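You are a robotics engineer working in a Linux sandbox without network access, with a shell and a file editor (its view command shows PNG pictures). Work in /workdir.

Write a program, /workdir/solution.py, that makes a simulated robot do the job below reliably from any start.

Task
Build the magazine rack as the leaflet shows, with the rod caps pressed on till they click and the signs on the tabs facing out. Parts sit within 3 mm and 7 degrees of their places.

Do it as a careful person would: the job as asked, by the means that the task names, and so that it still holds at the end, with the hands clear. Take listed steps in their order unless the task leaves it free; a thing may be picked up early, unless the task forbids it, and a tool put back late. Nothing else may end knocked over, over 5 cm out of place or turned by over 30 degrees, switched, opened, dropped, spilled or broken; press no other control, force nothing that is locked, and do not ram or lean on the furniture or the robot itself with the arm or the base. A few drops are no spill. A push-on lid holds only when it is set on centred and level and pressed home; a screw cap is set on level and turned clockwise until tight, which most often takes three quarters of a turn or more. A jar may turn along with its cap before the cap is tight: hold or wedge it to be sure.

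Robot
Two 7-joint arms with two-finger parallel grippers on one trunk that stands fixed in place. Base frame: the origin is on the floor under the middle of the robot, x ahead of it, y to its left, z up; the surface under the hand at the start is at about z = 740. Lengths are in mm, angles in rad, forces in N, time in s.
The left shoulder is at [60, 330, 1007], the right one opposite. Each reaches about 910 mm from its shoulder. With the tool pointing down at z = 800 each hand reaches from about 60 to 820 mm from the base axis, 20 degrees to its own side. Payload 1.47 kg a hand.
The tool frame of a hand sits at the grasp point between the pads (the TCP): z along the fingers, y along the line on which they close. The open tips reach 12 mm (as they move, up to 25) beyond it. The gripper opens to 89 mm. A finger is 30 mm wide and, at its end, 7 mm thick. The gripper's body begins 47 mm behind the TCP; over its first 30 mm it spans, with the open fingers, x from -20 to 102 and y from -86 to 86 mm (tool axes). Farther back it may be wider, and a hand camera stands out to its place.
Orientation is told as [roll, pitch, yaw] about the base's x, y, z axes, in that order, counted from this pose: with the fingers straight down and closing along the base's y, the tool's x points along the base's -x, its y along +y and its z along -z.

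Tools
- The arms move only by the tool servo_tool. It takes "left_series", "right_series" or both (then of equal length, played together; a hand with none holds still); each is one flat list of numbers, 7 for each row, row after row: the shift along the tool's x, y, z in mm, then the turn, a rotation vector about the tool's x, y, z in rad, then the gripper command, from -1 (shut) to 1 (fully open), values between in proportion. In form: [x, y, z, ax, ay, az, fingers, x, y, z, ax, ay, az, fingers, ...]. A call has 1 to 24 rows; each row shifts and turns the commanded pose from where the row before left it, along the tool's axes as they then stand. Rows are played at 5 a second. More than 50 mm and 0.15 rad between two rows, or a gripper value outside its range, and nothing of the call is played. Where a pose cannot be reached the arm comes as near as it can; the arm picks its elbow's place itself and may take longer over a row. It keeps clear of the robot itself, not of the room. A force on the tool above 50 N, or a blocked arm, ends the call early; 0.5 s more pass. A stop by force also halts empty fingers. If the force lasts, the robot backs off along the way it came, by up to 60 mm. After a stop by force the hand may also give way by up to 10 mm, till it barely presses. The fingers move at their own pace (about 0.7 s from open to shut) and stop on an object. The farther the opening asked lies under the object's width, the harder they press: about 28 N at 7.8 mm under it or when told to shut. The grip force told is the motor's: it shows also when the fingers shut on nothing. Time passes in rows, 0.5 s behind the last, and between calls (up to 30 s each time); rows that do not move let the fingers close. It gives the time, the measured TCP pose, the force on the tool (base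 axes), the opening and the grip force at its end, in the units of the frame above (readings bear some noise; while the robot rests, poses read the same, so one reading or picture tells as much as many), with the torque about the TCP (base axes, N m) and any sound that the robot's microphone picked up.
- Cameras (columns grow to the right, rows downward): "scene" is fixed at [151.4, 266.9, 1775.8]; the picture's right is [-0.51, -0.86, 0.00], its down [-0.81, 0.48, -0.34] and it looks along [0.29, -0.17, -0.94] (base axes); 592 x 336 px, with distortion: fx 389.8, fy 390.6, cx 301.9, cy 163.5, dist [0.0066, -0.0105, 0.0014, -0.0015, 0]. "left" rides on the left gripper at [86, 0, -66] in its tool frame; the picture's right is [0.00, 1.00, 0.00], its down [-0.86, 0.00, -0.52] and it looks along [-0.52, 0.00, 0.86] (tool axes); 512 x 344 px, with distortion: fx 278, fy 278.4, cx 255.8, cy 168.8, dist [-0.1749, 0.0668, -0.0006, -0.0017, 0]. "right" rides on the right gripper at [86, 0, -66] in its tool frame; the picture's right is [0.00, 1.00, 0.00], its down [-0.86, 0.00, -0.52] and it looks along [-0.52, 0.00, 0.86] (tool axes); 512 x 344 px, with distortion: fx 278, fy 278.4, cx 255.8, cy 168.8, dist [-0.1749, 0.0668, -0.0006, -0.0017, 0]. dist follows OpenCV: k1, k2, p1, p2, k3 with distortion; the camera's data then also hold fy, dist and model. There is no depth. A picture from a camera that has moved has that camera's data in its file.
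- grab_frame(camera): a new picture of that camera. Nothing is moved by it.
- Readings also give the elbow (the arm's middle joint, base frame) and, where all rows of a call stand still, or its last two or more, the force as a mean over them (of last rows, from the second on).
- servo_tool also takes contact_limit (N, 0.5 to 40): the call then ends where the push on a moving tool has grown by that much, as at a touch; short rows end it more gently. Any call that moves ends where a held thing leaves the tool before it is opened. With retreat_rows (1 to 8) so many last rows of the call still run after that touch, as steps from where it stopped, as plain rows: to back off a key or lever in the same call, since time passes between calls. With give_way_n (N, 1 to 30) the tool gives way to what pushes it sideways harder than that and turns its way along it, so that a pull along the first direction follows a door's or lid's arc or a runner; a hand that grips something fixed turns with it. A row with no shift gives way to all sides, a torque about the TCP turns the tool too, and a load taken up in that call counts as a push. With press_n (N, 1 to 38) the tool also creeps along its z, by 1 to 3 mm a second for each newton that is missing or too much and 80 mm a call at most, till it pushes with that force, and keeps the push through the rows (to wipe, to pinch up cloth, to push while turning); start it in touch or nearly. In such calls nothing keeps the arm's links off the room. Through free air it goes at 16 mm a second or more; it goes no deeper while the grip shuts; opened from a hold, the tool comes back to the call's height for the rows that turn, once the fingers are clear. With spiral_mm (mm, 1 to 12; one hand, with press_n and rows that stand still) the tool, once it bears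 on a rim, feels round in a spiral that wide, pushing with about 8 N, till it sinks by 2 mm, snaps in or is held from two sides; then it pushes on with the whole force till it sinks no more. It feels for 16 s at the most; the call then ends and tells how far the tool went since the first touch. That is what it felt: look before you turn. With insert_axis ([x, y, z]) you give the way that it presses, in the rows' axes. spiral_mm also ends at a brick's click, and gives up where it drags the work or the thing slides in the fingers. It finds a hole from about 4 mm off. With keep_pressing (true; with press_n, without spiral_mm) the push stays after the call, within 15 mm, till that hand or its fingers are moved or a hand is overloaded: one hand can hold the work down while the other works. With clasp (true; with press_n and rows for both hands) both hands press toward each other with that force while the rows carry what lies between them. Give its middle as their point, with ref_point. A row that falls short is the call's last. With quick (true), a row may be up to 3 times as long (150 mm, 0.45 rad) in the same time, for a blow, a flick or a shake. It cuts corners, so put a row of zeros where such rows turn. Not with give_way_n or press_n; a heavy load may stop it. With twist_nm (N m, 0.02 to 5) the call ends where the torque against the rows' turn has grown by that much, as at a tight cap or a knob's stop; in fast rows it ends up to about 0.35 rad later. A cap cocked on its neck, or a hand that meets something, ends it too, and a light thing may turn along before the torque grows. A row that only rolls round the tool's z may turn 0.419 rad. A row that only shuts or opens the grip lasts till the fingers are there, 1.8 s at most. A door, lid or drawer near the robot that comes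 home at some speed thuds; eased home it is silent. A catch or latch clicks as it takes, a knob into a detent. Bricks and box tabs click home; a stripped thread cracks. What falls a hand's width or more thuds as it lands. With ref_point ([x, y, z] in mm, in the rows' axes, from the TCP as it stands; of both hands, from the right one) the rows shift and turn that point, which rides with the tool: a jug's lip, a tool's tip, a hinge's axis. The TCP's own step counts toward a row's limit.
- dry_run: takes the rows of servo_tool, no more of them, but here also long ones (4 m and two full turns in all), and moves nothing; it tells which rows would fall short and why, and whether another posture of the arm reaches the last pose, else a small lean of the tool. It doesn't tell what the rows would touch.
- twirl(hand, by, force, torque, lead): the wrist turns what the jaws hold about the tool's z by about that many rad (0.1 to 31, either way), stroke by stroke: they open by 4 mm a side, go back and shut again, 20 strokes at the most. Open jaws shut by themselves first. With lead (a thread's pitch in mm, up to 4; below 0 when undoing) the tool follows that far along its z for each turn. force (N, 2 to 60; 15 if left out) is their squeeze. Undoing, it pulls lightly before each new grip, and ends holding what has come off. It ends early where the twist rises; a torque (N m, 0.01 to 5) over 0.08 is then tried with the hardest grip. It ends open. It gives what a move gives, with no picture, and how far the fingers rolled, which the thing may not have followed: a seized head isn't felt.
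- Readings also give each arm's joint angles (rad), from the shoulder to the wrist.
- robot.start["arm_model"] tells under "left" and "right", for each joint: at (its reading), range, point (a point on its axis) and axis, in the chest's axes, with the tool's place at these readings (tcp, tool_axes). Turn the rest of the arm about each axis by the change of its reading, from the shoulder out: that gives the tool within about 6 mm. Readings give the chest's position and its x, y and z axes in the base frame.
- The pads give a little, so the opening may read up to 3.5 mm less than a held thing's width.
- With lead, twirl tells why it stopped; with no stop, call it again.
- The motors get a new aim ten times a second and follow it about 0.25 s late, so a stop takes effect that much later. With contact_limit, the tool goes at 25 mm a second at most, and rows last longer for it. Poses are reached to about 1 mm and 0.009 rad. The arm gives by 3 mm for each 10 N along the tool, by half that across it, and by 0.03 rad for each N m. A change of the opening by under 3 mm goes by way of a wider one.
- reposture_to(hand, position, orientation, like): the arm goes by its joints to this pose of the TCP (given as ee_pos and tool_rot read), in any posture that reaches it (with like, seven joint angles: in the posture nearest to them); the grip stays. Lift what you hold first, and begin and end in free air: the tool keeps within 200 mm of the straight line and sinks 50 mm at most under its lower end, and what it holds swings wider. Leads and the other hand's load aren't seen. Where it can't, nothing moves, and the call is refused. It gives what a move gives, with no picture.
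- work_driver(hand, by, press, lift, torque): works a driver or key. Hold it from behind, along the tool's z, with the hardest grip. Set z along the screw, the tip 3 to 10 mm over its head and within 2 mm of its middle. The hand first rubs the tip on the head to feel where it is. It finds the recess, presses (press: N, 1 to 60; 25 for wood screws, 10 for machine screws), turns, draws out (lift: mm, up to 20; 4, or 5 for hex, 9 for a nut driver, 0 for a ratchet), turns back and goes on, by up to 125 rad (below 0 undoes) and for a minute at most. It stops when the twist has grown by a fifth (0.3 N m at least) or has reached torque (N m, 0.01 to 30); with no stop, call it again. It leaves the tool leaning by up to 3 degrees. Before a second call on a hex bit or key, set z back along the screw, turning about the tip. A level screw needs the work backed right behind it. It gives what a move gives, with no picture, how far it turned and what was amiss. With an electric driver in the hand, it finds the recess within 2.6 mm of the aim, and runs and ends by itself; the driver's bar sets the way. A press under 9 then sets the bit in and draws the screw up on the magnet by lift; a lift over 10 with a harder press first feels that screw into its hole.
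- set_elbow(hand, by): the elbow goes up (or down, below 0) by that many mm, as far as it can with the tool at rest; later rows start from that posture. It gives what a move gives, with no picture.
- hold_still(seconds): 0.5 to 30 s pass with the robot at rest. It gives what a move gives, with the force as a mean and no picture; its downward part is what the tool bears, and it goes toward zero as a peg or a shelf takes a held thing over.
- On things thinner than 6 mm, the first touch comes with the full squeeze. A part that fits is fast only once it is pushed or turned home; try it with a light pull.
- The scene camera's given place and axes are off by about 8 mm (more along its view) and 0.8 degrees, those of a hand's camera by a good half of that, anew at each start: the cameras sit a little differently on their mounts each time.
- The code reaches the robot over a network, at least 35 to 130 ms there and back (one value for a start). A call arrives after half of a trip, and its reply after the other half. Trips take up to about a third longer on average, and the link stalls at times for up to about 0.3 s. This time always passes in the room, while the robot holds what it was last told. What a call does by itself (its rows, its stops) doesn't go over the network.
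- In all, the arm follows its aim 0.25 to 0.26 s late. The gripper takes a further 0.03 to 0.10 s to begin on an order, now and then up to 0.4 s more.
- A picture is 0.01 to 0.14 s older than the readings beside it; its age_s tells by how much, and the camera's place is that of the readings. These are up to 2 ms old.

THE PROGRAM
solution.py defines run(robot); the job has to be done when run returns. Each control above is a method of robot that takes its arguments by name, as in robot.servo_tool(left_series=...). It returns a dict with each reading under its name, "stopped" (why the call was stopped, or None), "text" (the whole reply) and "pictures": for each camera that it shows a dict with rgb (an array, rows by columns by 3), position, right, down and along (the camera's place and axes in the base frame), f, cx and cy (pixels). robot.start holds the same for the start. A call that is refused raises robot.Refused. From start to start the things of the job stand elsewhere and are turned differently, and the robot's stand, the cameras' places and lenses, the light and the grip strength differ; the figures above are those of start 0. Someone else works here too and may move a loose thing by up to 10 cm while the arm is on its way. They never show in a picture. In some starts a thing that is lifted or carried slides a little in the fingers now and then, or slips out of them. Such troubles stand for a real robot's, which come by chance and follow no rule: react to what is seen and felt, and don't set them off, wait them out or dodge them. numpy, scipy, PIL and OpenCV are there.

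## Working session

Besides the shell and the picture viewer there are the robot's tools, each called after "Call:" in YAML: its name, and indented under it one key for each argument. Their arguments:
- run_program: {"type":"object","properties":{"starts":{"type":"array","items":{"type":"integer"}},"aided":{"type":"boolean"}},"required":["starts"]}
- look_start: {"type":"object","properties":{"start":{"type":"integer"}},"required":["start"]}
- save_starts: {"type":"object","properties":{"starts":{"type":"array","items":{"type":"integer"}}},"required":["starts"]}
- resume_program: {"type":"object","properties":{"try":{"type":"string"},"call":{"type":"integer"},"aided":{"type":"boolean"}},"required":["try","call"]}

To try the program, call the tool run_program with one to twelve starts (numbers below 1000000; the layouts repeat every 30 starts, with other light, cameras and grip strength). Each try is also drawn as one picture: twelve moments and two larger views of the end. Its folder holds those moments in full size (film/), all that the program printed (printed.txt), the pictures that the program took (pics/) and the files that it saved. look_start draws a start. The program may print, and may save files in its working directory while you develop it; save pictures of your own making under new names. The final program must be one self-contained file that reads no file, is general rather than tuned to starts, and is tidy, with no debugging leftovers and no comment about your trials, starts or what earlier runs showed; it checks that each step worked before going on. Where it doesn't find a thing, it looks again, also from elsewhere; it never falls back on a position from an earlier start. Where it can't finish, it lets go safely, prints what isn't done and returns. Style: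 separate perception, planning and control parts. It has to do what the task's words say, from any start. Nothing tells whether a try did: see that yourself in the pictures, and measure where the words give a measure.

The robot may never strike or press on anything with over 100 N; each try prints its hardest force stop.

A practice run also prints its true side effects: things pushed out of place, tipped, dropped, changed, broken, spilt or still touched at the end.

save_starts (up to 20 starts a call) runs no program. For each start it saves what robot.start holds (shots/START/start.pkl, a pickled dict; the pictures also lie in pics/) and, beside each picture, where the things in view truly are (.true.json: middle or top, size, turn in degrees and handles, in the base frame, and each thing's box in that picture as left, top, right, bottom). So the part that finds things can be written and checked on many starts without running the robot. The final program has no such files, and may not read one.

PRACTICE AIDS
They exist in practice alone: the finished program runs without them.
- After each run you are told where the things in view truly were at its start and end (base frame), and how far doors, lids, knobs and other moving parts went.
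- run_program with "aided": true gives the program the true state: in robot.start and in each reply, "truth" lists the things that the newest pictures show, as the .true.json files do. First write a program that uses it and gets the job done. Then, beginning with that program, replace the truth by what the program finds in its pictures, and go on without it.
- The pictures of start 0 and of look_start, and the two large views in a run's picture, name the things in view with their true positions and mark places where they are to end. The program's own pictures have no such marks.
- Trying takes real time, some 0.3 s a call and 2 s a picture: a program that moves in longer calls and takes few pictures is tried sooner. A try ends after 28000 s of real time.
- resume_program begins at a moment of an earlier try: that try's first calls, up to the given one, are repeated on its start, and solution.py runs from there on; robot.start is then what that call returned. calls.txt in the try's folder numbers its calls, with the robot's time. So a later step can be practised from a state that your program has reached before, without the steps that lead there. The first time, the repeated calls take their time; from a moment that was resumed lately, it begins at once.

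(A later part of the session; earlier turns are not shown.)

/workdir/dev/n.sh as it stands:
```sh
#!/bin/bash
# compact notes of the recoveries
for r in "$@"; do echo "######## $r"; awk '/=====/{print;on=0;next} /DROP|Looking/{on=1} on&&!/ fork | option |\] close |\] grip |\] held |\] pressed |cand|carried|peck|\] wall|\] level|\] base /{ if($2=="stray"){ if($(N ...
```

```bash
cd /workdir; cat > dev/m.sh <<'EOF'
W=${W:-170} dev/n.sh "$@" | grep -v "=====\|reversal\|survey base\| stray \|sign\|lifted 20\|Looking\|\] seated\|pick in False"
EOF
chmod +x dev/m.sh; dev/m.sh 035_start{1,2,4,5,10,29} | head -130
```

```text
######## 035_start1
[86] DROP divider [424.94 295.2 922.84 0. -0.02 0.21]
[129] strays [('divider', [12.66, 84.1, 19.23, 23.8, 0.1, -0.01])]
[166] pick left after 35 grasp [-136. 0. 44. 0. -30. 0.] open 22 axis [ 0.5 0.35 -0.79] at [-123. 66. 60.]
[174] pick shut 5.8 [0.1, 4.6, 2.3]
[176] pick lifted 10 False 5.8 [0.3, -0.4, -1.6] [0.01, 0.11, -0.03]
[178] handover left 0 [131.23 0. 67.9 0. -65. 180. ] [ 400. 134.24 1027.36 0. -47.5 -90. ] [ 400. -113.9 1130.05 -0. -47.5 90. ]
[186] taken False [-0.85 -0.02 1.04 -0.05 0. 0.06] 0.2 [0.0, -0.3, 0.6] [-0.02, 0.0, 0.02]
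[190] Stopped at: divider 3, since the left hand did not get through: out of reach.
######## 035_start2
[127] DROP end board [475.07 138.77 915.29 -0.11 -0.27 0.09]
[169] strays [('end board', [9.72, 29.16, 20.19, 0.03, 0.05, 0.0])]
[171] pick left after 0 grasp [ 0. 0. 166. 0. 0. 180.] open 22 axis [-0. 0. -1.] at [ 10. 29. 186.]
[179] pick shut 5.9 [0.0, 0.1, -0.6]
[181] pick lifted 10 False 5.9 [0.1, 0.5, -1.0] [0.01, 0.0, -0.03]
######## 035_start4
[43] DROP divider [478.75 49.97 847.25 -0.06 -0.07 0.09]
[85] strays [('divider', [11.91, 38.04, 22.21, -81.59, 0.08, -0.04])]
[87] pick right after 0 grasp [-130. 0. 85. -180. 90. 0.] open 40 axis [ 0.79 0.09 -0.61] at [-111. 121. 45.]
[95] pick shut 20.3 [-1.5, 0.0, 1.9]
[97] pick lifted 150 False 6.1 [-0.3, 0.2, -1.1] [0.04, 0.09, -0.03]
[99] handover right 0 [ 0. 0. 132.5 0. 0. 180. ] [ 400. -253.35 1172.29 -0. 45. -90. ] [ 400. -127.14 1113.25 0. -45. -90. ]
[106] taken False [ 0.21 0.37 -0.18 0.17 -0.13 -0. ] 6.2 [-1.1, 0.6, -0.9] [0.01, -0.01, -0.06]
[120] afresh [-0.08 0. 0.62 -0. -0.15 0. ] 6.2
[150] DROP divider [468.55 227.75 923.96 -0.29 0.02 -0.02]
[192] lacking divider 1
[192] strays []
[229] lacking divider 1
[229] strays []
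[266] lacking divider 1
[266] strays []
[266] Stopped at: divider 2, since the divider is nowhere to be seen.
######## 035_start5
[80] strays []
[123] DROP divider [474.99 60.47 794.5 -0.06 0.18 0.03]
[165] strays [('divider', [11.37, 0.39, 10.19, 0.18, 0.11, -0.0])]
[167] pick left after 0 grasp [ 0. 0. 130. 0. 0. 180.] open 22 axis [-0. 0. -1.] at [ 12. -0. 141.]
[175] pick shut 6.2 [0.6, 0.1, 0.5]
[177] pick lifted 10 False 6.2 [-1.2, 0.1, -0.7] [0.02, 0.0, -0.01]
[218] DROP divider [481.39 18.25 777.55 0.11 -2.64 -0.09]
[261] strays [('divider', [16.26, -42.08, 15.14, 0.06, -2.2, -0.02])]
[263] pick left after 0 grasp [ 0. 0. 130. 0. 0. 180.] open 22 axis [ 0.04 0. -1. ] at [ 11. -42. 146.]
[271] pick shut 5.9 [-0.6, -0.4, 0.1]
[273] pick lifted 10 False 5.9 [0.1, -0.9, -0.8] [0.01, 0.01, -0.02]
[320] strays [('divider', [23.66, -53.97, 32.67, 89.53, 4.49, -5.68])]
[326] pick right after 4 grasp [-130. 0. 85. 0. -90. 0.] open 40 axis [ 0.73 -0.08 -0.68] at [-106. -126. 53.]
[334] pick shut 19.4 [0.4, -0.4, 1.2]
[336] pick lifted 146 False 6.1 [0.1, 0.2, -1.4] [0.01, 0.15, 0.02]
[338] handover right 0 [ 0. 0. 132.5 0. 0. 180. ] [ 400. -202.97 1172.63 0. -45. 90. ] [ 400. -76.64 1113.47 0. -45. -90. ]
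[346] taken False [-0.06 -0.1 0.44 0.11 -0.01 -0.01] 5.8 [-0.2, -0.2, 0.3] [0.05, -0.04, -0.02]
[392] DROP end board [469. 220.4 923.22 0. 0. -0.32]
[434] strays [('end board', [6.52, 158.9, 17.2, -68.38, 0.13, 0.01]), ('rod', [132.02, -348.88, 24.6, -0.44, 10.64, 5.36])]
[438] pick right after 2 grasp [-130. 0. 45. -180. 90. 0.] open 40 axis [ 0.79 0.23 -0.57] at [-116. 197. 44.]
[446] pick shut 19.2 [-0.7, -0.5, 3.2]
[448] pick lifted 143 False 5.9 [0.7, -1.2, -0.6] [-0.1, 0.15, -0.02]
[450] handover right 0 [ 0. 0. 167.5 0. 0. 180. ] [ 400. -229.74 1140.82 -0. 45. -90. ] [ 400. -49.73 1134.05 0. -45. -90. ]
[458] taken False [ 0.02 -0.04 -0.7 0.19 0.1 0.25] 0.1 [-0.1, 1.2, -0.5] [0.01, 0.0, 0.01]
[504] lacking end board 1
[504] lacking rod 1
[504] strays []
[541] lacking end board 1
[541] lacking rod 1
[541] strays [('rod', [49.9, -350.01, 22.41, 4.11, 10.65, 1.53])]
[579] lacking end board 1
[579] strays []
[579] Stopped at: end board 1, since the end board is nowhere to be seen.
######## 035_start10
[47] DROP divider [530.22 103.19 775.98 0.17 -2.5 0.09]
[89] strays [('divider', [11.89, 42.32, 10.19, 3.81, 0.06, 0.02])]
[91] pick left after 0 grasp [ 0. 0. 130. 0. 0. 180.] open 22 axis [-0. 0.07 -1. ] at [ 12. 34. 140.]
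[99] pick shut 5.9 [0.2, -1.3, 0.6]
[101] pick lifted 11 False 5.9 [-0.5, -0.3, -1.5] [-0.02, 0.01, 0.02]
[138] DROP divider [514.66 222.9 834.14 0. 0.15 0.09]
[180] strays []
[203] DROP divider [531.14 59.94 776.52 -0.11 -2.64 -0.02]
[245] strays [('divider', [16.39, -0.06, 15.19, 0.0, -2.27, -0.03])]
[247] pick left after 0 grasp [ 0. 0. 130. 0. 0. 180.] open 22 axis [ 0.04 0. -1. ] at [ 11. -0. 146.]
[255] pick shut 6.0 [-0.3, -0.4, -0.1]
[257] pick lifted 10 False 6.0 [0.1, -0.4, -0.6] [-0.01, -0.01, 0.03]
[294] DROP divider [516.77 224.08 893.61 -0.23 0.15 0.09]
[337] strays [('divider', [1.81, 166.87, 17.72, 80.75, -0.01, 0.02])]
[339] pick right after 0 grasp [-138. 0. 25. 0. -90. 0.] open 41 axis [ 0.64 -0.12 -0.76] at [-123. 145. 37.]
[347] pick shut 16.2 [-3.1, -0.3, 2.1]
[349] pick lifted 190 False 6.1 [0.1, 0.7, -1.1] [0.02, 0.05, -0.01]
[353] handover right -25 [ 0. 0. 132.5 0. 0. 180. ] [ 362.95 -219.64 1136.36 0. -45. 65. ] [ 437.05 -60.73 1113.04 0. -45. -115. ]
[396] lacking rod 1
[396] lacking rod cap 1
[396] lacking green tab 1
[396] lacking blue tab 1
[396] strays [('divider', [-25.61, -338.76, 34.33, -90.69, 6.54, -3.69]), ('rod cap', [-24.89, -230.7, 17.44, -6.56, -4.32, 1.11])]
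[398] pick right after 0 grasp [-130. 0. 65. -180. 90. 0.] open 40 axis [ 0.71 -0.05 -0.7 ] at [-142. -266. 58.]
[406] pick shut 19.5 [1.4, -0.3, 2.5]
[408] pick lifted 143 False 6.0 [-0.3, 0.7, -0.8] [0.04, 0.1, 0.03]
[410] handover right 0 [ 0. 0. 132.5 0. 0. 180. ] [ 400. -210.25 1157.61 -0. 45. -90. ] [ 400. -70.21 1113.04 -0. -45. -90. ]
[417] taken False [ 0.61 -0.35 -1.25 0.03 -0.18 -0.08] 6.2 [0.7, 0.3, -0.6] [-0.02, 0.04, 0.1]
[431] afresh [-0.75 0. 1.3 -0. -0.08 0. ] 6.2
[468] DROP end board [531.51 -24.26 774.07 -0. -2.45 0.32]
[510] strays [('end board', [14.83, -85.39, 19.7, -23.54, -0.45, -0.12])]
[512] pick left after 0 grasp [ 0. 0. 166. 0. 0. 180.] open 22 axis [ 0.01 -0.4 -0.92] at [ 14. -19. 171.]
[520] pick shut 6.1 [-0.6, -2.9, 1.0]
[522] pick lifted 10 False 6.1 [-0.1, -0.3, -1.6] [0.07, 0.0, 0.0]
[533] afresh [-0.74 0. 0.39 0. 0.15 0. ] 6.1
######## 035_start29
[172] strays []
[189] DROP end board [464.84 397.3 923.01 0. 0.09 0.02]
[231] strays [('end board', [0.71, 185.38, -0.26, 0.15, 0.14, -0.24])]
[233] pick left after 0 grasp [ 0. 0. 166. 0. 0. 180.] open 22 axis [-0. 0. -1.] at [ 1. 185. 165.]
[241] pick shut 5.9 [-0.6, 0.0, -0.8]
[243] pick lifted 10 False 5.9 [-0.1, 0.6, -1.0] [-0.02, 0.01, -0.03]
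[286] strays [('end board', [-0.1, 232.69, 0.01, 0.01, 0.14, -0.15])]
[288] pick left after 0 grasp [ 0. 0. 166. 0. 0. 180.] open 22 axis [-0. 0. -1.] at [ 0. 233. 166.]
[296] pick shut 6.4 [0.8, -0.1, 0.2]
[298] pick lifted 10 False 6.4 [-0.4, 0.4, -0.5] [-0.01, -0.02, 0.02]
[374] strays [('end board', [4.75, 305.06, 19.55, 90.37, 0.07, -0.43])]
[391] pick left after 15 grasp [ 0. 0. -13. 180. 0. 180.] open 41 axis [-0. -0.64 -0.77] at [ 5. 304. 36.]
[396] pick in True [ 0.75 -1.06 -0.79 -0.18 -0. -0.1 ] [-0.5, 0.2, 1.4]
[399] pick shut 10.3 [-0.4, 1.5, 2.0]
[401] pick lifted 123 False 0.0 [-0.5, 0.3, -0.1] [0.03, 0.02, -0.03]
[439] strays [('end board', [4.67, 390.6, 19.57, 90.55, 0.07, -0.01])]
[441] pick left after 0 grasp [ 0. 0. 178. 0. 0. 180.] open 35 axis [-0. 0.65 -0.76] at [ 5. 225. 36.]
[449] pick shut 3.6 [-1.7, -2.6, 10.2]
[489] strays [('end board', [6.59, 400.03, 19.64, 90.61, 0.06, -0.38])]
[491] pick left after 0 grasp [ 0. 0. 178. 0. 0. 180.] open 35 axis [ 0. 0.65 -0.76] at [ 6. 235. 36.]
[498] pick shut 0.0 [0.0, -0.2, -0.2]
[536] strays [('end board', [3.44, 409.84, 19.64, 90.57, 0.18, 1.26])]
[538] pick left after 0 grasp [ 0. 0. 178. 0. 0. 180.] open 35 axis [-0.02 0.65 -0.76] at [ 7. 244. 36.]
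[546] pick shut 9.9 [-0.5, -1.3, 2.0]
[548] pick lifted 124 True 0.0 [-1.4, 0.4, -0.3] [0.01, -0.01, -0.02]
[586] strays [('end board', [7.69, 341.42, 19.63, 90.47, 0.12, 0.02])]
[607] pick right after 19 grasp [-134. 0. 150. 0. -50. 0.] open 58 axis [ 0.49 0.42 -0.76] at [-113. 202. 41.]
```

```bash
cd /workdir && wc -l src/*.py && cat build.sh && cat src/1_head.py src/2_kit.py
```

```text
   117 src/1_head.py
    68 src/2_kit.py
   260 src/3_vision.py
   313 src/4_things.py
   290 src/4b_strays.py
   227 src/5_plan.py
   201 src/5b_rescue.py
   171 src/6_control.py
   730 src/7_steps.py
  2377 total
#!/bin/bash
# build.sh ["python line"]  -> solution.py with dev hooks
{ cat $(LC_ALL=C ls src/[1-9]*.py); echo; echo "$1"; cat dev/hook.py; } > solution.py
python3 -m py_compile solution.py
"""Builds the magazine rack of the leaflet: dividers, end boards, tie rods, rod caps and season tabs.

Lengths are in mm and forces in N; angles are in degrees unless they are rotation vectors.
The rack's frame lies in the middle of the base's top face: x along the slots, away from the tabs,
y to the left, z up.
"""
from functools import cache, cached_property, partial
from heapq import heappop, heappush
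from itertools import chain, islice, product
from typing import Callable, NamedTuple

import cv2
import numpy as np
from scipy import ndimage
from scipy.spatial import ConvexHull, KDTree, distance_matrix
from scipy.spatial.transform import Rotation


class Trouble(Exception):
    """A step could not be done."""


class Lost(Trouble):
    """A part has left the fingers."""


class Missing(Lost):
    """A part is not to be had from its holder."""


# ---------------------------------------------------------------------------------------------
# Geometry
# ---------------------------------------------------------------------------------------------

def rotation(rotvec):
    return cv2.Rodrigues(np.asarray(rotvec, float))[0]


def rotvec_of(matrix):
    return Rotation.from_matrix(matrix).as_rotvec()


def unit(vectors):
    return vectors / np.maximum(np.linalg.norm(vectors, axis=-1, keepdims=True), 1e-9)


class Pose:
    """A place with its axes. `a @ b` chains poses, `a @ points` carries points along."""

    def __init__(self, p=(0, 0, 0), axes=np.eye(3)):
        self.p = np.array(p, float)
        self.axes = np.array(axes, float)

    def __matmul__(self, other):
        if isinstance(other, Pose):
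            return Pose(self @ other.p, self.axes @ other.axes)
        return np.asarray(other, float) @ self.axes.T + self.p

    def inv(self):
        return Pose(-self.p @ self.axes, self.axes.T)

    def shifted(self, shift):
        """Moved along the axes of the outer frame."""
        return Pose(self.p + shift, self.axes)

    def nudged(self, step):
        """Moved by a shift and a rotation vector in its own axes."""
        return self @ Pose(step[:3], rotation(step[3:6]))

    def step_to(self, other):
        """The shift and rotation vector, in its own axes, that lead to the other pose."""
        between = self.inv() @ other
        return np.r_[between.p, rotvec_of(between.axes)]

    @property
    def yaw(self):
        return np.degrees(np.arctan2(-self.axes[0, 1], self.axes[1, 1]))


def at(x=0.0, y=0.0, z=0.0, roll=0.0, pitch=0.0, yaw=0.0):
    return Pose((x, y, z), Rotation.from_euler("xyz", (roll, pitch, yaw), degrees=True).as_matrix())


def distance(a, b):
    return np.linalg.norm(a.p - b.p)


def angle_between(a, b):
    return np.degrees(np.arccos(np.clip(unit(a) @ unit(b), -1, 1)))


def grid(xs=(0,), ys=(0,), zs=(0,)):
    return np.stack(np.meshgrid(xs, ys, zs, indexing="ij"), -1).reshape(-1, 3).astype(float)


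def filled(low, high, step):
    """Points that fill a box. One with no extent along an axis has them in its middle."""
    return grid(*(np.linspace(a, b, int((b - a) / step) + 2) if b > a else [(a + b) / 2] for a, b in zip(low, high)))


def span(reach, step):
    count = int(round(reach / step))
    return step * np.arange(-count, count + 1)


UP = np.array([0, 0, 1.0])
FINGERS_DOWN = Pose(axes=np.diag([-1.0, 1.0, -1.0]))
CAMERA_MOUNT = Pose((86.3, 0, -66), np.array([[0, 1, 0], [-0.85574, 0, -0.5174], [-0.5174, 0, 0.85574]]).T)
FULL_GAP = 89.0
TABLE_Z = 740.0


def tip_reach(gap):
    """How far the finger tips stand out beyond the TCP at this opening."""
    return np.interp(gap, (0, 30, 45, 65, FULL_GAP), (25, 25, 23.5, 19.5, 12))


# ---------------------------------------------------------------------------------------------
# The kit and its leaflet
# ---------------------------------------------------------------------------------------------

MAT_Z = TABLE_Z + 9                # top of the project board
MAT_SIZE = (330.0, 774.0)
FORKS = range(163, 356, 48)        # the y of the forks in which the kit holds its boards
# The holders on it as (x, y, length, width, height): tab rail, board forks, cap chocks and rod rests.
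TAB_RAIL = (-110, -260, 14, 232, 10)
HOLDERS = ([(x, y, 30, 16, 12) for x in (-80, 80) for y in FORKS]
           + [TAB_RAIL]
           + [(x, y, 6, 26, 6) for x in (-38, -12) for y in (-219, -299)]
           + [(x, y, 22, 10, 22) for x in (50, 120) for y in (-200, -331)])
BASE_SIZE = (300.0, 210.0, 20.0)
SLOT_PITCH = 42.0
SLOT_X, SLOT_SIZE = 12.0, (251.2, 7.2)
TAB_SLOT_X, TAB_SLOT_SIZE = -134.1, (5.0, 33.2)
SLOT_DEPTH = 10.0


class Plate(NamedTuple):
    """A flat part. Its frame lies in the middle of its lower edge: x along it, y across, z up."""
    name: str
    thickness: float
    half_outline: tuple            # (x, z) from the lower corner round to the middle of the top
    tilt: float = 2.5              # with which it is dipped into its slot, one corner first,
    inset: float = 4.0             # how far from the slot's end,
    last_tilt: float = 0.0         # and the tilt that it keeps until it is let go

    @property
    def length(self):
        return 2 * self.half_outline[0][0]

    @property
    def height(self):
        return self.half_outline[-1][1]

    @property
    def outline(self):
        return [*self.half_outline, *((-x, z) for x, z in self.half_outline[-2::-1])]

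    def top_at(self, x):
        return np.interp(np.abs(x), *np.transpose(self.half_outline[:0:-1]))


DIVIDER = Plate("divider", 6.0, ((125, 0), (125, 111), (121, 121), (111, 125), (0, 125)))
END_BOARD = Plate("end board", 6.0, ((125, 0), (125, 118), (120, 127), (97, 141), (50, 156), (0, 160)))
# A tab stays tilted away from its left neighbour, which leaves room for the finger between them.
TAB = Plate("tab", 4.0, ((16, 0), (16, 36), (12, 40), (0, 40)), tilt=13, inset=2, last_tilt=7)
SIGN_Z = 22.0                      # the middle of a tab's sign
HOLE_X, HOLE_Z = 112.0, 85.0       # the rod holes in a board's frame
HOLE_RADIUS = 4.5

# Round parts as (y, radius) along their axis. A rod's frame lies under its head, y toward its tip;
# a cap's lies in its mouth, y toward its closed end.
ROD_LENGTH = 190.0
ROD_SHAFT = ((0, 4), (ROD_LENGTH - 4, 4), (ROD_LENGTH, 1.6))
ROD_HEAD = ((-20, 8), (-19, 10), (-17, 11), (-3, 11), (-1, 10), (0, 8))
CAP_BODY = ((0, 10), (1, 11), (18, 11), (21, 10), (22, 8))
CAP_BORE_DEPTH = 13.0
ROD_REST = 18.0                    # how high the kit holds a rod's axis over the project board

# The leaflet's steps; slots count from the middle one to the left.
DIVIDER_SLOTS = (1, 0, -1)
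END_BOARD_SLOTS = (-2, 2)
TABS_FROM_LEFT = ("green", "pink", "yellow", "blue")
```

```bash
cd /workdir && cat src/7_steps.py
```

```text
# ---------------------------------------------------------------------------------------------
# Control: the workplace
# ---------------------------------------------------------------------------------------------

class Bench:
    """Knows the hands, where the rack stands and what is in it."""

    def __init__(self, robot):
        self.link = Link(robot)
        self.left, self.right = self.link.hands
        self.tab_hand = None
        self.rack = self.mat = None
        self.built = []            # the parts in the rack, with their places there
        self.sightings = {}        # by a part's name: where such parts were seen in their holders,
        self.fetched = {}          # and the load that was last taken from there

    def other(self, hand):
        return self.right if hand is self.left else self.left

    def travel(self, hand, target, opening=None, step=40, rest=0):
        """Takes a hand over everything to a pose. Its fingers move only once they are up."""
        corners = [self.rack @ pose for pose in route(self.rack.inv() @ hand.aim, self.rack.inv() @ target)]
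        if opening not in (None, hand.opening):
            if distance(hand.aim, corners[0]) > 5:
                hand.go(corners.pop(0), step=step)
            hand.opening = opening
        hand.go(*corners, step=step, rest=rest)

    def look_from(self, hand, viewpoint_on_rack):
        self.travel(hand, self.rack @ viewpoint_on_rack, opening=None if hand.load else FULL_GAP, rest=2)
        return hand.look()

    def park(self, hand):
        self.travel(hand, self.mat @ at(z=BASE_SIZE[2]) @ PARKING[hand.side])

    # Step 1: the base -------------------------------------------------------------------------

    def survey_base(self):
        for hand in (self.left, self.right):
            hand.go(hand.aim.shifted((0, 0, max(0.0, TABLE_Z + 340 - hand.aim.p[2]))))
        self.right.swing_to(tool_at((400, -400, TABLE_Z + 340), 120))
        overviews = [viewpoint((x, y, MAT_Z), 450, 180, 80) for x, y in ((450, 130), (450, 330), (400, -70))]
        self.left.swing_to(overviews[0])
        for overview in overviews:
            self.left.go(overview)
            views = [self.left.look()]
            self.rack, quality = find_base(views[0])
            if quality > GOOD_FIT:
                break
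        else:
            raise Trouble("the base is not to be seen")
        for hand in (self.left, self.right):
            views += [self.look_from(hand, viewpoint(*sight)) for sight in CALIBRATION_SIGHTS[hand.side]]
            self.rack, quality = calibrate(views, self.rack)
            self.mat = self.rack @ at(z=-BASE_SIZE[2])
            note('cal', P6(self.rack), quality, hand.camera.mount_error * [1, 1, 1, 1e3, 1e3, 1e3])
            if quality < GOOD_FIT:
                raise Trouble("the pictures of the base do not agree")
            hand.camera.grey = grey_of_mat([view for view in views if view.camera is hand.camera], self.mat)
            if hand is self.left:
                self.park(hand)

    def base_shape(self):
        standing = [(part.plate, place, 0.05 * part.plate.height) for part, place in self.built if part.plate]
        return behind(standing, BASE_SHAPE, Pose())

    def follow_base(self, hand, view, noise=0.9):
        """Keeps up with the base, which stands loose. Tells whether the picture showed it about where it was."""
        shape = self.base_shape()
        found = first = refit_base([view], shape, self.rack)
        if found.quality < GOOD_FIT:
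            note('base lost', found.quality)
            lookouts = BASE_FROM_FRONT if hand is self.tab_hand else BASE_FROM_RIGHT
            found = refind_base([self.look_from(hand, lookout) for lookout in lookouts], shape, self.rack)
        note('base', P6(self.rack.inv() @ found.pose)[[0, 1, 5]], round(found.quality, 2))
        if found.quality < GOOD_FIT:
            raise Trouble("the base is not to be seen")
        corners = grid((-130, 130), (-80, 80))
        shift = np.linalg.norm(found.pose @ corners - self.rack @ corners, axis=1).max()
        if shift > noise:
            self.rack = found.pose
        return found is first and shift < 5

    # Taking and leaving parts -----------------------------------------------------------------

    def sight(self, hand, part):
        """Where such a part lies, from an earlier look or a new one."""
        known = self.sightings.setdefault(part.name, [])
        for lookout in part.lookouts:
            if not known:
                known += part.finder([self.look_from(hand, place) for place in lookout], self.mat, part)
        if not known:
            raise Missing(f"no {part.name} is to be seen in its holder")
        return known.pop(0).pose

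    def fetch(self, hand, part):
        """Takes a part and lifts it out of its holder, unless the hand has it already."""
        if hand.load:
            return
        for _ in range(3):
            place = self.sight(hand, part)
            above = (place @ part.grasp).shifted(55 * UP)
            self.travel(hand, above, opening=part.opening, rest=2)
            place, quality = fit([hand.look()], part.at_rest, place, (1.5, 1.5, 0.3, 0, 0, 1))
            note('close', part.name, P6(self.rack.inv() @ place), round(quality, 2))
            if quality > FAIR_FIT and self.grip(hand, part, place):
                hand.load = self.fetched[part.name] = Load(part, squared_by_pads(part, hand.pose.inv() @ place), place)
                self.learn_sign(hand)
                hand.go(hand.aim.shifted(25 * UP), step=10)
                return
            hand.go(above)
            self.sightings[part.name].clear()
        raise Missing(f"the {part.name} could not be taken from its holder")

    def learn_sign(self, hand):
        if hand.load.part.plate is TAB and hand.load.sign is None:
            view = hand.look()
            hand.load.sign = sign_pattern(view, [view.tool @ hand.load.held])[0]

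    def grip(self, hand, part, place):
        """Shuts the fingers on a part; a little higher, if they catch on its holder."""
        grasp = place @ part.grasp
        hand.close_in(grasp.shifted(28 * UP), UP, (12,))
        if hand.feel(grasp, limit=5, step=4):
            note('grip blocked', P6(grasp.inv() @ hand.pose))
            return False
        for lift in (0, 1, 2):
            if lift:
                hand.go(grasp.shifted(lift * UP))
            hand.open_to(0)
            note('grip', lift, hand.gap, P6(grasp.inv() @ hand.pose))
            if hand.holds(part):
                return True
            hand.open_to(part.opening)
        return False

    def measure_load(self, hand, view):
        """Finds how the part lies between the fingers. Tells whether the picture showed it."""
        load, tool = hand.load, view.tool if view.camera is hand.camera else hand.pose
        guess = tool @ load.held
        found = find_carried(view, load.part, guess) if load.sign is None else follow_sign(view, load.sign, guess)
        note('held', P6(guess.inv() @ found.pose), round(found.quality, 2))
        if found.quality > FAIR_FIT:
            load.held = tool.inv() @ found.pose
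        return found.quality > FAIR_FIT

    def release(self, hand, opening=None):
        """Lets a standing part settle between barely opened fingers before they leave it."""
        hand.open_to(hand.load.part.width + 3.5, rest=4)
        hand.load = None
        if opening:
            hand.open_to(opening)
        hand.go(hand.aim.shifted(35 * UP), step=10)

    def leave(self, hand):
        """Lets go of a rod's head or of a cap."""
        hand.load = None
        hand.open_to(ROD_PART.opening)
        hand.go(hand.aim @ at(z=-50), step=15)


# ---------------------------------------------------------------------------------------------
# Control: getting back a part that is out of its place
# ---------------------------------------------------------------------------------------------

class Retriever(Bench):
    """Looks for parts that have fallen or been moved, and gets them into the hand that needs them."""

    def way_for(self, hand, target):
        return high_way(hand.side, hand.aim, target, hand.load_points(), self.rack.p[2] + FREE_HEIGHT)

    def retreat(self, hand):
        if distance(hand.aim, RETREATS[hand.side]) > 80:
            hand.go(*self.way_for(hand, RETREATS[hand.side]))

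    def survey(self, aside):
        """Pictures of the whole project board, from places that are shifted aside by so much."""
        rows = [(hand, SURVEYS[hand.side]) for hand in self.link.hands]
        views = []
        for hand, viewpoints in rows + [(self.tab_hand, FRONT_SURVEY)] * bool(self.tab_hand):
            self.retreat(self.other(hand))
            hand.go(*self.way_for(hand, self.rack @ viewpoints[0]))
            for place in viewpoints:
                hand.raise_elbow()
                if hand.reaches([self.rack @ place.shifted(aside)]):
                    views.append(self.look_from(hand, place.shifted(aside)))
        found = refit_base(nearest_views(views, self.rack @ (-80, 0, 0), 4), self.base_shape(), self.rack)
        note('survey base', P6(self.rack.inv() @ found.pose)[[0, 1, 5]], round(found.quality, 2))
        if found.quality > GOOD_FIT:
            self.rack = found.pose
        return views

    def get_back(self, worker, part, place, missing):
        """Sees to it that a lost part is in its holder or in the worker's hand, unless it is in its place.

        Tells whether it is in its place.
        """
        self.sightings.clear()
        if self.right.holds(ROD_PART):
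            self.leave(self.right)
        for hand in self.link.hands:
            hand.go(self.way_for(hand, hand.aim)[0], step=20)
        tried, shifts = [], [(0, 0, 0), (40, 35, 0), (15, -35, 40)]
        for _ in range(8):
            things, strays = take_stock(self.survey(shifts[0]), self.mat, self.rack, self.built, missing and part)
            poses = [pose for kind, pose in strays if kind is part]
            note('strays', [(kind.name, P6(self.mat.inv() @ pose).tolist()) for kind, pose in strays])
            if not poses and sum(kind is part for kind, _ in things) < part.count:
                shifts.pop(0)
                if not shifts:
                    raise Trouble(f"the {part.name} is nowhere to be seen")
                continue
            placed = part.plate is TAB and any(stands_in_slot(pose, self.rack @ place) for pose in poses)
            if placed or not poses or self.recover(worker, Scene(self.mat, self.rack, things), part, poses, tried):
                self.retreat(self.other(worker))
                worker.go(*self.way_for(worker, self.rack @ RESUMING["tabs" if part.plate is TAB else worker.side]))
                worker.raise_elbow()
                return placed
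        raise Trouble(f"the {part.name} could not be got back")

    def recover(self, worker, scene, part, poses, tried):
        """One try at a stray part, in a way not tried yet. Tells whether the worker has it in its usual grasp."""
        beyond = {side: [] for side in SHOULDERS}
        for hand in self.link.hands:
            self.retreat(hand)
        for side, pose, pick in islice(ranked_picks(scene, part, poses, worker.side), 1500):
            hand, tool = getattr(self, side), pose @ pick.tool
            if is_near(tool, tried, 8, 0.2) or is_near(tool, beyond[side], 30, 0.12):
                continue
            if hand.reaches([*self.way_for(hand, tool @ at(z=-STANDOFF)), tool @ at(z=-STANDOFF), tool]):
                note('pick', side, 'after', sum(map(len, beyond.values())), 'grasp', P6(pick.grasp @ FINGERS_DOWN).round(), 'open', round(pick.opening), 'axis', tool.axes[:, 2], 'at', (self.mat.inv() @ tool.p).round())
                tried.append(tool)
                spot = scene.free_spot(pose @ part.middle)
                return self.pick_up(hand, part, pose, pick) and self.pass_on(hand, worker, part, pick, spot)
            beyond[side].append(tool)
        note('beyond', sum(map(len, beyond.values())))
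        raise Trouble(f"the {part.name} lies where the fingers cannot get at it")

    def pick_up(self, hand, part, pose, pick):
        """Takes a stray part and lifts it free. Tells whether it is held."""
        tool = pose @ pick.tool
        before = tool @ at(z=-STANDOFF)
        hand.opening = pick.opening
        hand.go(*self.way_for(hand, before))
        if hand.feel(before, limit=6, step=8):
            note('pick blocked early', P6(before.inv() @ hand.pose))
            return False
        hand.close_in(tool @ at(z=-25), -tool.axes[:, 2], (10,))
        met = hand.feel(tool @ at(z=5 * pick.grounded), limit=4, step=2)
        note('pick in', met, P6(tool.inv() @ hand.pose), hand.reading('wrist_force'))
        if pick.grounded and met:
            hand.go(hand.aim @ at(z=hand.aim.step_to(hand.pose)[2] - 0.8))
        for opening in (pick.width + 4, pick.width - 5):
            hand.open_to(opening, rest=3)
        if hand.gap > pick.width - 3.5:
            hand.open_to(0)
        held = at(z=hand.pose.step_to(tool)[2]) @ pick.grasp.inv()
        note('pick shut', hand.gap, hand.reading('wrist_force'))
        sunk = (pose @ part.core)[:, 2].min() - (hand.pose @ held @ part.core)[:, 2].min()
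        for lift in (20, max(sunk, 0) + 10):
            if hand.gap > pick.width - 3.5:
                stopped = hand.feel(hand.aim.shifted(lift * UP), limit=15, step=5)
                note('pick lifted', round(lift), stopped, hand.gap, hand.reading('wrist_force'), hand.reading('torque'))
        if hand.holds(pick):
            hand.load = Load(part._replace(width=pick.width, opening=pick.opening), held)
            return True
        if hand.gap > pick.width:
            hand.feel(tool, limit=5, step=5)
        hand.open_to(pick.opening)
        hand.feel(hand.aim @ at(z=-STANDOFF), limit=10, step=5)
        return False

    def pass_on(self, hand, worker, part, pick, spot):
        """Brings a part from hand to hand into the worker's usual grasp, and tells so, or else lays it on the spot."""
        while not (hand is worker and usual_hold(part, hand.load.held.inv())):
            pick = self.hand_over(hand, passing_takes(part, pick) if hand is worker else final_takes(part, pick))
            if not pick:
                self.lay_down(hand, spot)
                return False
            hand = self.other(hand)
        load = self.fetched.get(part.name) or Load(part, None)
        load.held, hand.load = usual_hold(part, hand.load.held.inv()), load
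        self.learn_sign(hand)
        return True

    def hand_over(self, giver, takes):
        """The other hand takes the load over in one of the ways given. Gives that way, if it did."""
        taker, load = self.other(giver), giver.load
        point = (400, self.rack.p[1] - 200, self.rack.p[2] + 310)
        for take, yaw in product(takes, (0, -25, 25, -50, 50)):
            grasps = {giver.side: load.held.inv(), taker.side: take.grasp}
< truncated lines 292-432 >
...e room there."""
        self.park(self.left)
        self.park(self.right)
        self.tab_hand = self.left if self.rack.p[1] < 135 else self.right
        if self.tab_hand is self.left:
            self.right.go(tool_at((450, -600, TABLE_Z + 340), 90))
        self.tab_hand.swing_to(self.rack @ tool_at((-60, -150, 310), 0))

    def set_tab(self, part, index):
        if not self.tab_hand:
            self.choose_tab_hand()
        hand = self.tab_hand
        self.fetch(hand, part)
        for attempt in range(5):
            hover = hand.bringing(self.rack @ tab_slot(index) @ at(z=DIP + 10 + 3 * attempt))
            self.carry_tab(hover)
            view = hand.look()
            if self.measure_load(hand, view) and self.follow_base(hand, view, noise=0):
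                if self.enter_slot(hand, TAB, self.rack @ tab_slot(index), unsure=hand.load_pose.p - view.pose.p):
                    return self.release(hand)
        raise Trouble(f"the {part.name} does not go into its slot")

    def carry_tab(self, target):
        hand = self.tab_hand
        if distance(hand.aim, target) < 40:
            hand.go(hand.aim.shifted(12 * UP), target, step=10, rest=2)
        else:
            hand.go(*(self.rack @ pose for pose in lane(*(self.rack.inv() @ pose for pose in (hand.aim, target)))),
                    step=25, rest=2)

    def secure_tab(self, part, index):
        if not self.press_tab(index):
            raise Lost(f"the {part.name} has not stayed in its slot")
        if index and not self.press_tab(index - 1):
            raise Trouble("the tab beside it has left its slot")

    def press_tab(self, index):
        """Pushes a tab home with the shut fingers. The height at which they stop tells whether it is there."""
        hand = self.tab_hand
        on_top = self.rack @ tab_slot(index) @ pinch((0, 6, TAB.height - SLOT_DEPTH), -90, 13, 0, 1.4)
        hand.opening = 0
        hand.go(on_top.shifted(22 * UP), on_top.shifted(12 * UP), step=15, rest=2)
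        for limit in (5, 10, 15):
            met = hand.feel(on_top.shifted(-7 * UP), limit=limit, step=1.2)
            too_high = hand.pose.p[2] - on_top.p[2]
            note('pressed', index, met, (hand.pose.p - on_top.p).round(2), hand.reading('wrist_force'))
            if too_high < 1.3:
                break
        hand.go(on_top.shifted(22 * UP), step=15)
        if too_high > 2.5:
            raise Trouble("a tab is jammed in its slot")
        return too_high > -3

    # Step 4: the rods -------------------------------------------------------------------------

    def thread_rod(self, end):
        hand = self.right
        self.park(self.left)
        if not hand.load:
            self.follow_base(hand, self.look_from(hand, WATCH_POST))
        self.fetch(hand, ROD_PART)
        place = self.rack @ rod_place(end)
        before = place @ at(y=-ROD_LENGTH - 15)
        hand.go(hand.bringing(before @ at(y=-30)), hand.bringing(before), step=30, rest=2)
        for _ in range(5):
            if self.measure_load(hand, hand.look()):
                hand.close_in(hand.bringing(before @ at(y=10)), -place.axes[:, 1], (10, 5))
                if self.push_rod(place):
                    hand.load = None
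                    self.straighten_boards(end)
                    self.leave(hand)
                    return
            hand.go(hand.bringing(before), step=10, rest=2)
        raise Trouble("the rod does not go through the boards")

    def push_rod(self, place):
        """Tells whether the rod went through. Once two boards guide it, the hand gives way to them."""
        hand = self.right
        if hand.feel(hand.bringing(place @ at(y=-135)), limit=6, step=5):
            note('rod blocked', P6(place.inv() @ hand.load_pose), hand.reading('wrist_force'), hand.reading('torque'))
            return False
        for _ in range(4):
            hand.feel(hand.bringing(place @ at(y=-1)), limit=6, step=5, give_way_n=1)
            note('rod', P6(place.inv() @ hand.load_pose), hand.reading('wrist_force'), hand.reading('torque'))
            if (place.inv() @ hand.load_pose).p[1] > -5:
                return True
            hand.go(hand.aim.shifted(-12 * place.axes[:, 1]), step=6)
        return False

    def take_rod(self, end):
        """Grips a rod that lies in the rack by its head and brings it to its place. Gives that place."""
        hand = self.right
        for lookout in (WATCH_POST, WATCH_POST.shifted((40 * end, -40, 0))):
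            view = self.look_from(hand, lookout)
            self.follow_base(hand, view)
            head = find_along([view], HEAD_END, self.rack @ rod_place(end) @ at(z=-0.7), 16)
            note('head', P6((self.rack @ rod_place(end)).inv() @ head.pose), round(head.quality, 2))
            if head.quality > GOOD_FIT:
                break
        else:
            raise Trouble("the rod's head is not to be seen")
        place = self.rack @ rod_place(end) @ at(y=-1)
        grasp = place @ at(y=place.step_to(head.pose)[1]) @ ROD_PART.grasp
        self.travel(hand, grasp @ at(z=-60), opening=ROD_PART.opening)
        hand.go(grasp @ at(z=-30))
        if not hand.feel(grasp, limit=5, step=5):
            hand.open_to(0)
        if not hand.holds(ROD_PART):
            raise Trouble("the rod's head could not be gripped")
        hand.go(place @ ROD_PART.grasp, step=3)
        return place

    # Step 5: the caps -------------------------------------------------------------------------

    def fit_cap(self, end):
        """The left hand presses a cap on while the right one backs the rod."""
        hand, backer = self.left, self.right
        self.park(backer)
        self.fetch(hand, CAP_PART)
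        self.travel(hand, hand.bringing(cap_place(self.rack @ rod_place(end)) @ at(y=60)), step=35)
        rod = self.take_rod(end)
        before = cap_place(rod) @ at(y=45)
        hand.go(hand.bringing(before), step=10, rest=2)
        for _ in range(4):
            if self.measure_load(hand, hand.look()) and self.press_cap(rod):
                self.leave(hand)
                backer.go(rod @ ROD_PART.grasp, step=3)
                self.straighten_boards(end)
                self.leave(backer)
                return
            hand.go(hand.bringing(before), step=10, rest=2)
            backer.go(rod @ ROD_PART.grasp, step=3)
        raise Trouble("the cap does not click")

    def press_cap(self, rod):
        """Presses the cap on, and rocks it if it is home but askew. Tells whether it clicked."""
        hand, backer = self.left, self.right
        place, outward = cap_place(rod), rod.axes[:, 1]
        hand.close_in(hand.bringing(place @ at(y=20)), outward, (12, 6))
        self.link.sounds = ""
        met = hand.feel(hand.bringing(place @ at(y=2)), limit=8, step=1.5)
        for _ in range(10):
            note(met, P6(place.inv() @ hand.load_pose), hand.reading('wrist_force'), backer.reading('wrist_force'), (rod.inv() @ backer.pose @ ROD_PART.grasp.inv()).p, self.link.sounds)
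            if "snap" in self.link.sounds or outward @ hand.reading("wrist_force") > 8:
                break
            self.link.together({hand: hand.aim.shifted(-1.5 * outward), backer: backer.aim.shifted(1.5 * outward)}, 2)
        pressed = hand.aim @ hand.load.held @ at(y=CAP_BORE_DEPTH / 2)
        for roll in (-4, 4, -8, 8, 0):
            if "snap" not in self.link.sounds:
                self.link.together({hand: hand.bringing(pressed @ at(roll=roll) @ at(y=-CAP_BORE_DEPTH / 2))}, 4)
                note('rock', roll, hand.reading('wrist_force'), self.link.sounds)
        return "snap" in self.link.sounds

    # Setting the rack straight ----------------------------------------------------------------

    def leans(self, views):
        """For each board that is to be seen: how far its top lies to the left of its slot, its plate and its place."""
        leans = []
        for part, place in self.built:
            if part.is_board:
                found = find_along(views, part.at_rest, self.rack @ place, 19)
                if found.quality > FAIR_FIT:
                    leans.append(((self.rack @ place).step_to(found.pose)[1], part.plate, self.rack @ place))
        note('  leans', [round(float(a), 1) for a, *_ in leans])
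        return sorted(leans, key=lambda lean: -abs(lean[0]))

    def straighten_boards(self, end):
        """Stands up the boards that a rod has dragged along, while the right hand still holds that rod."""
        for _ in range(10):
            leans = self.leans([self.look_from(self.left, TOP_VIEW)])
            if not leans or abs(leans[0][0]) < 2.8:
                break
            self.straighten(*leans[0], -45 * end)
        self.park(self.left)

    def straighten(self, lean, plate, place, x):
        """Takes a board's top loosely between the fingers and brings it over its slot."""
        hand, top = self.left, place @ at(x, z=plate.height)
        grasp = pinch((0, 0, 0), 180, 0, plate.thickness, 10)
        self.travel(hand, top @ at(y=lean, z=25) @ grasp, opening=20)
        if not hand.feel(top @ at(y=lean) @ grasp, limit=4, step=4):
            hand.open_to(plate.thickness + 3.5)
            hand.go(top @ at(y=-1.5 * np.sign(lean)) @ grasp, step=2, rest=2)
            hand.open_to(18)
        hand.go(hand.aim.shifted(25 * UP), step=10)

    def rod_offset(self, end, from_left, from_right):
        """How far a rod lies from its place; None if its head or its cap is not to be seen."""
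        rod = self.rack @ rod_place(end) @ at(z=-0.7)
        head = find_along([from_right], HEAD_END, rod, 16)
        cap = find_along([from_left], CAP_END, cap_place(rod), 16)
        note('  rod', end, P6(rod.inv() @ head.pose)[:3], round(head.quality, 2), P6(cap_place(rod).inv() @ cap.pose)[:3], round(cap.quality, 2))
        if min(head.quality, cap.quality) < FAIR_FIT or abs(cap_place(head.pose).step_to(cap.pose)[1]) > 3:
            return None
        return abs(rod.step_to(head.pose)[1] + 0.6)

    def true_up(self):
        """Checks the boards, rods and caps, and sets them straight if they are not."""
        for aside in (0, -30, 20, -50, 0, -30):
            self.follow_base(self.right, self.look_from(self.right, WATCH_POST))
            self.park(self.right)
            views = [self.look_from(self.left, place.shifted((aside, 0, 0))) for place in (LEFT_VIEW, RIGHT_VIEW)]
            self.park(self.left)
            leans = self.leans(views)
            offsets = {end: self.rod_offset(end, *views) for end in (-1, 1)}
            if None in offsets.values() or len(leans) < DIVIDER_PART.count + END_BOARD_PART.count:
                continue
            end = max(offsets, key=offsets.get)
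            if offsets[end] < 1.6 and abs(leans[0][0]) < 3.5:
                return
            self.take_rod(end)
            self.straighten_boards(end)
            self.leave(self.right)
        raise Trouble("the boards, rods and caps are not all to be seen in their places")

    # The whole job ----------------------------------------------------------------------------

    def steps(self):
        def boards(part, slots):
            return [Step(f"{part.name} {k + 1}", partial(self.set_board, part, slot), part, seated(board_slot(slot)))
                    for k, slot in enumerate(slots)]

        ends = {"near": -1, "far": 1}
        return [Step("finding the base", self.survey_base),
                *boards(DIVIDER_PART, DIVIDER_SLOTS),
                *boards(END_BOARD_PART, END_BOARD_SLOTS),
                *(Step(f"{name} rod", partial(self.thread_rod, end), ROD_PART, rod_place(end))
                  for name, end in ends.items()),
                *(Step(f"{name} cap", partial(self.fit_cap, end), CAP_PART, cap_place(rod_place(end)))
                  for name, end in ends.items()),
                Step("setting the boards straight", self.true_up),
                *(Step(part.name, partial(self.set_tab, part, k), part, seated(tab_slot(k)),
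                       partial(self.secure_tab, part, k)) for k, part in enumerate(TAB_PARTS))]

    def carry_out(self, step):
        """Does a step. If its part goes astray, it gets it back and begins anew."""
        loss = None
        for _ in range(6):
            worker = self.tab_hand or (self.right if step.part is ROD_PART else self.left)
            try:
                if not (loss and self.get_back(worker, step.part, step.place, isinstance(loss, Missing))):
                    step.action()
                if step.finish:
                    step.finish()
                if step.part:
                    self.built.append((step.part, step.place))
                return
            except Lost as error:
                print(f"Looking again, since {error}.")
                note(f"Looking again, since {error}")
                loss = error
        raise loss

    def put_back(self, hand):
        """Returns a load to where it was taken. One that is caught in the rack is left there."""
        load = hand.load
        if not hand.feel(hand.aim.shifted(20 * UP), limit=8, step=4):
            home = hand.bringing(load.home)
            high = max(hand.aim.p[2], home.p[2] + END_BOARD.height + 25 if load.part.is_board else 0)
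            hand.go(hand.aim.shifted((high - hand.aim.p[2]) * UP))
            self.travel(hand, home.shifted((high - home.p[2]) * UP))
            for across in (0, 1.5, -1.5):
                hand.go((home @ at(y=across)).shifted(35 * UP))
                hand.feel((home @ at(y=across)).shifted(-2 * UP), limit=5, step=2)
                if hand.pose.p[2] - home.p[2] < 5:
                    break
        self.release(hand, load.part.opening)

    def stand_clear(self):
        """Lets go of everything safely and lifts both hands."""
        for hand in (self.left, self.right):
            try:
                if hand.holds(ROD_PART) and not (hand.load and clear_of_rack(hand.load.part, self.rack.inv() @ hand.load_pose)):
                    self.leave(hand)
                elif hand.load and hand.load.home:
                    self.put_back(hand)
                elif hand.load:
                    self.lay_down(hand, self.mat @ (0, -265, 0))
                hand.go(hand.aim.shifted(max(0.0, MAT_Z + BASE_SIZE[2] + OVER_ALL - hand.aim.p[2]) * UP))
            except Trouble as trouble:
                print(f"The {hand.side} hand is not clear, since {trouble}")


def run(robot):
    builder = Builder(robot)
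    steps = builder.steps()
    steps = dev_steps(builder)
    for count, step in enumerate(steps):
        note('=====', step.name)
        try:
            builder.carry_out(step)
        except Trouble as trouble:
            print(f"Stopped at: {step.name}, since {trouble}.")
            note(f"Stopped at: {step.name}, since {trouble}.")
            print("Not done:", ", ".join(left.name for left in steps[count:]))
            break
    else:
        print("The rack is built.")
    builder.stand_clear()
```

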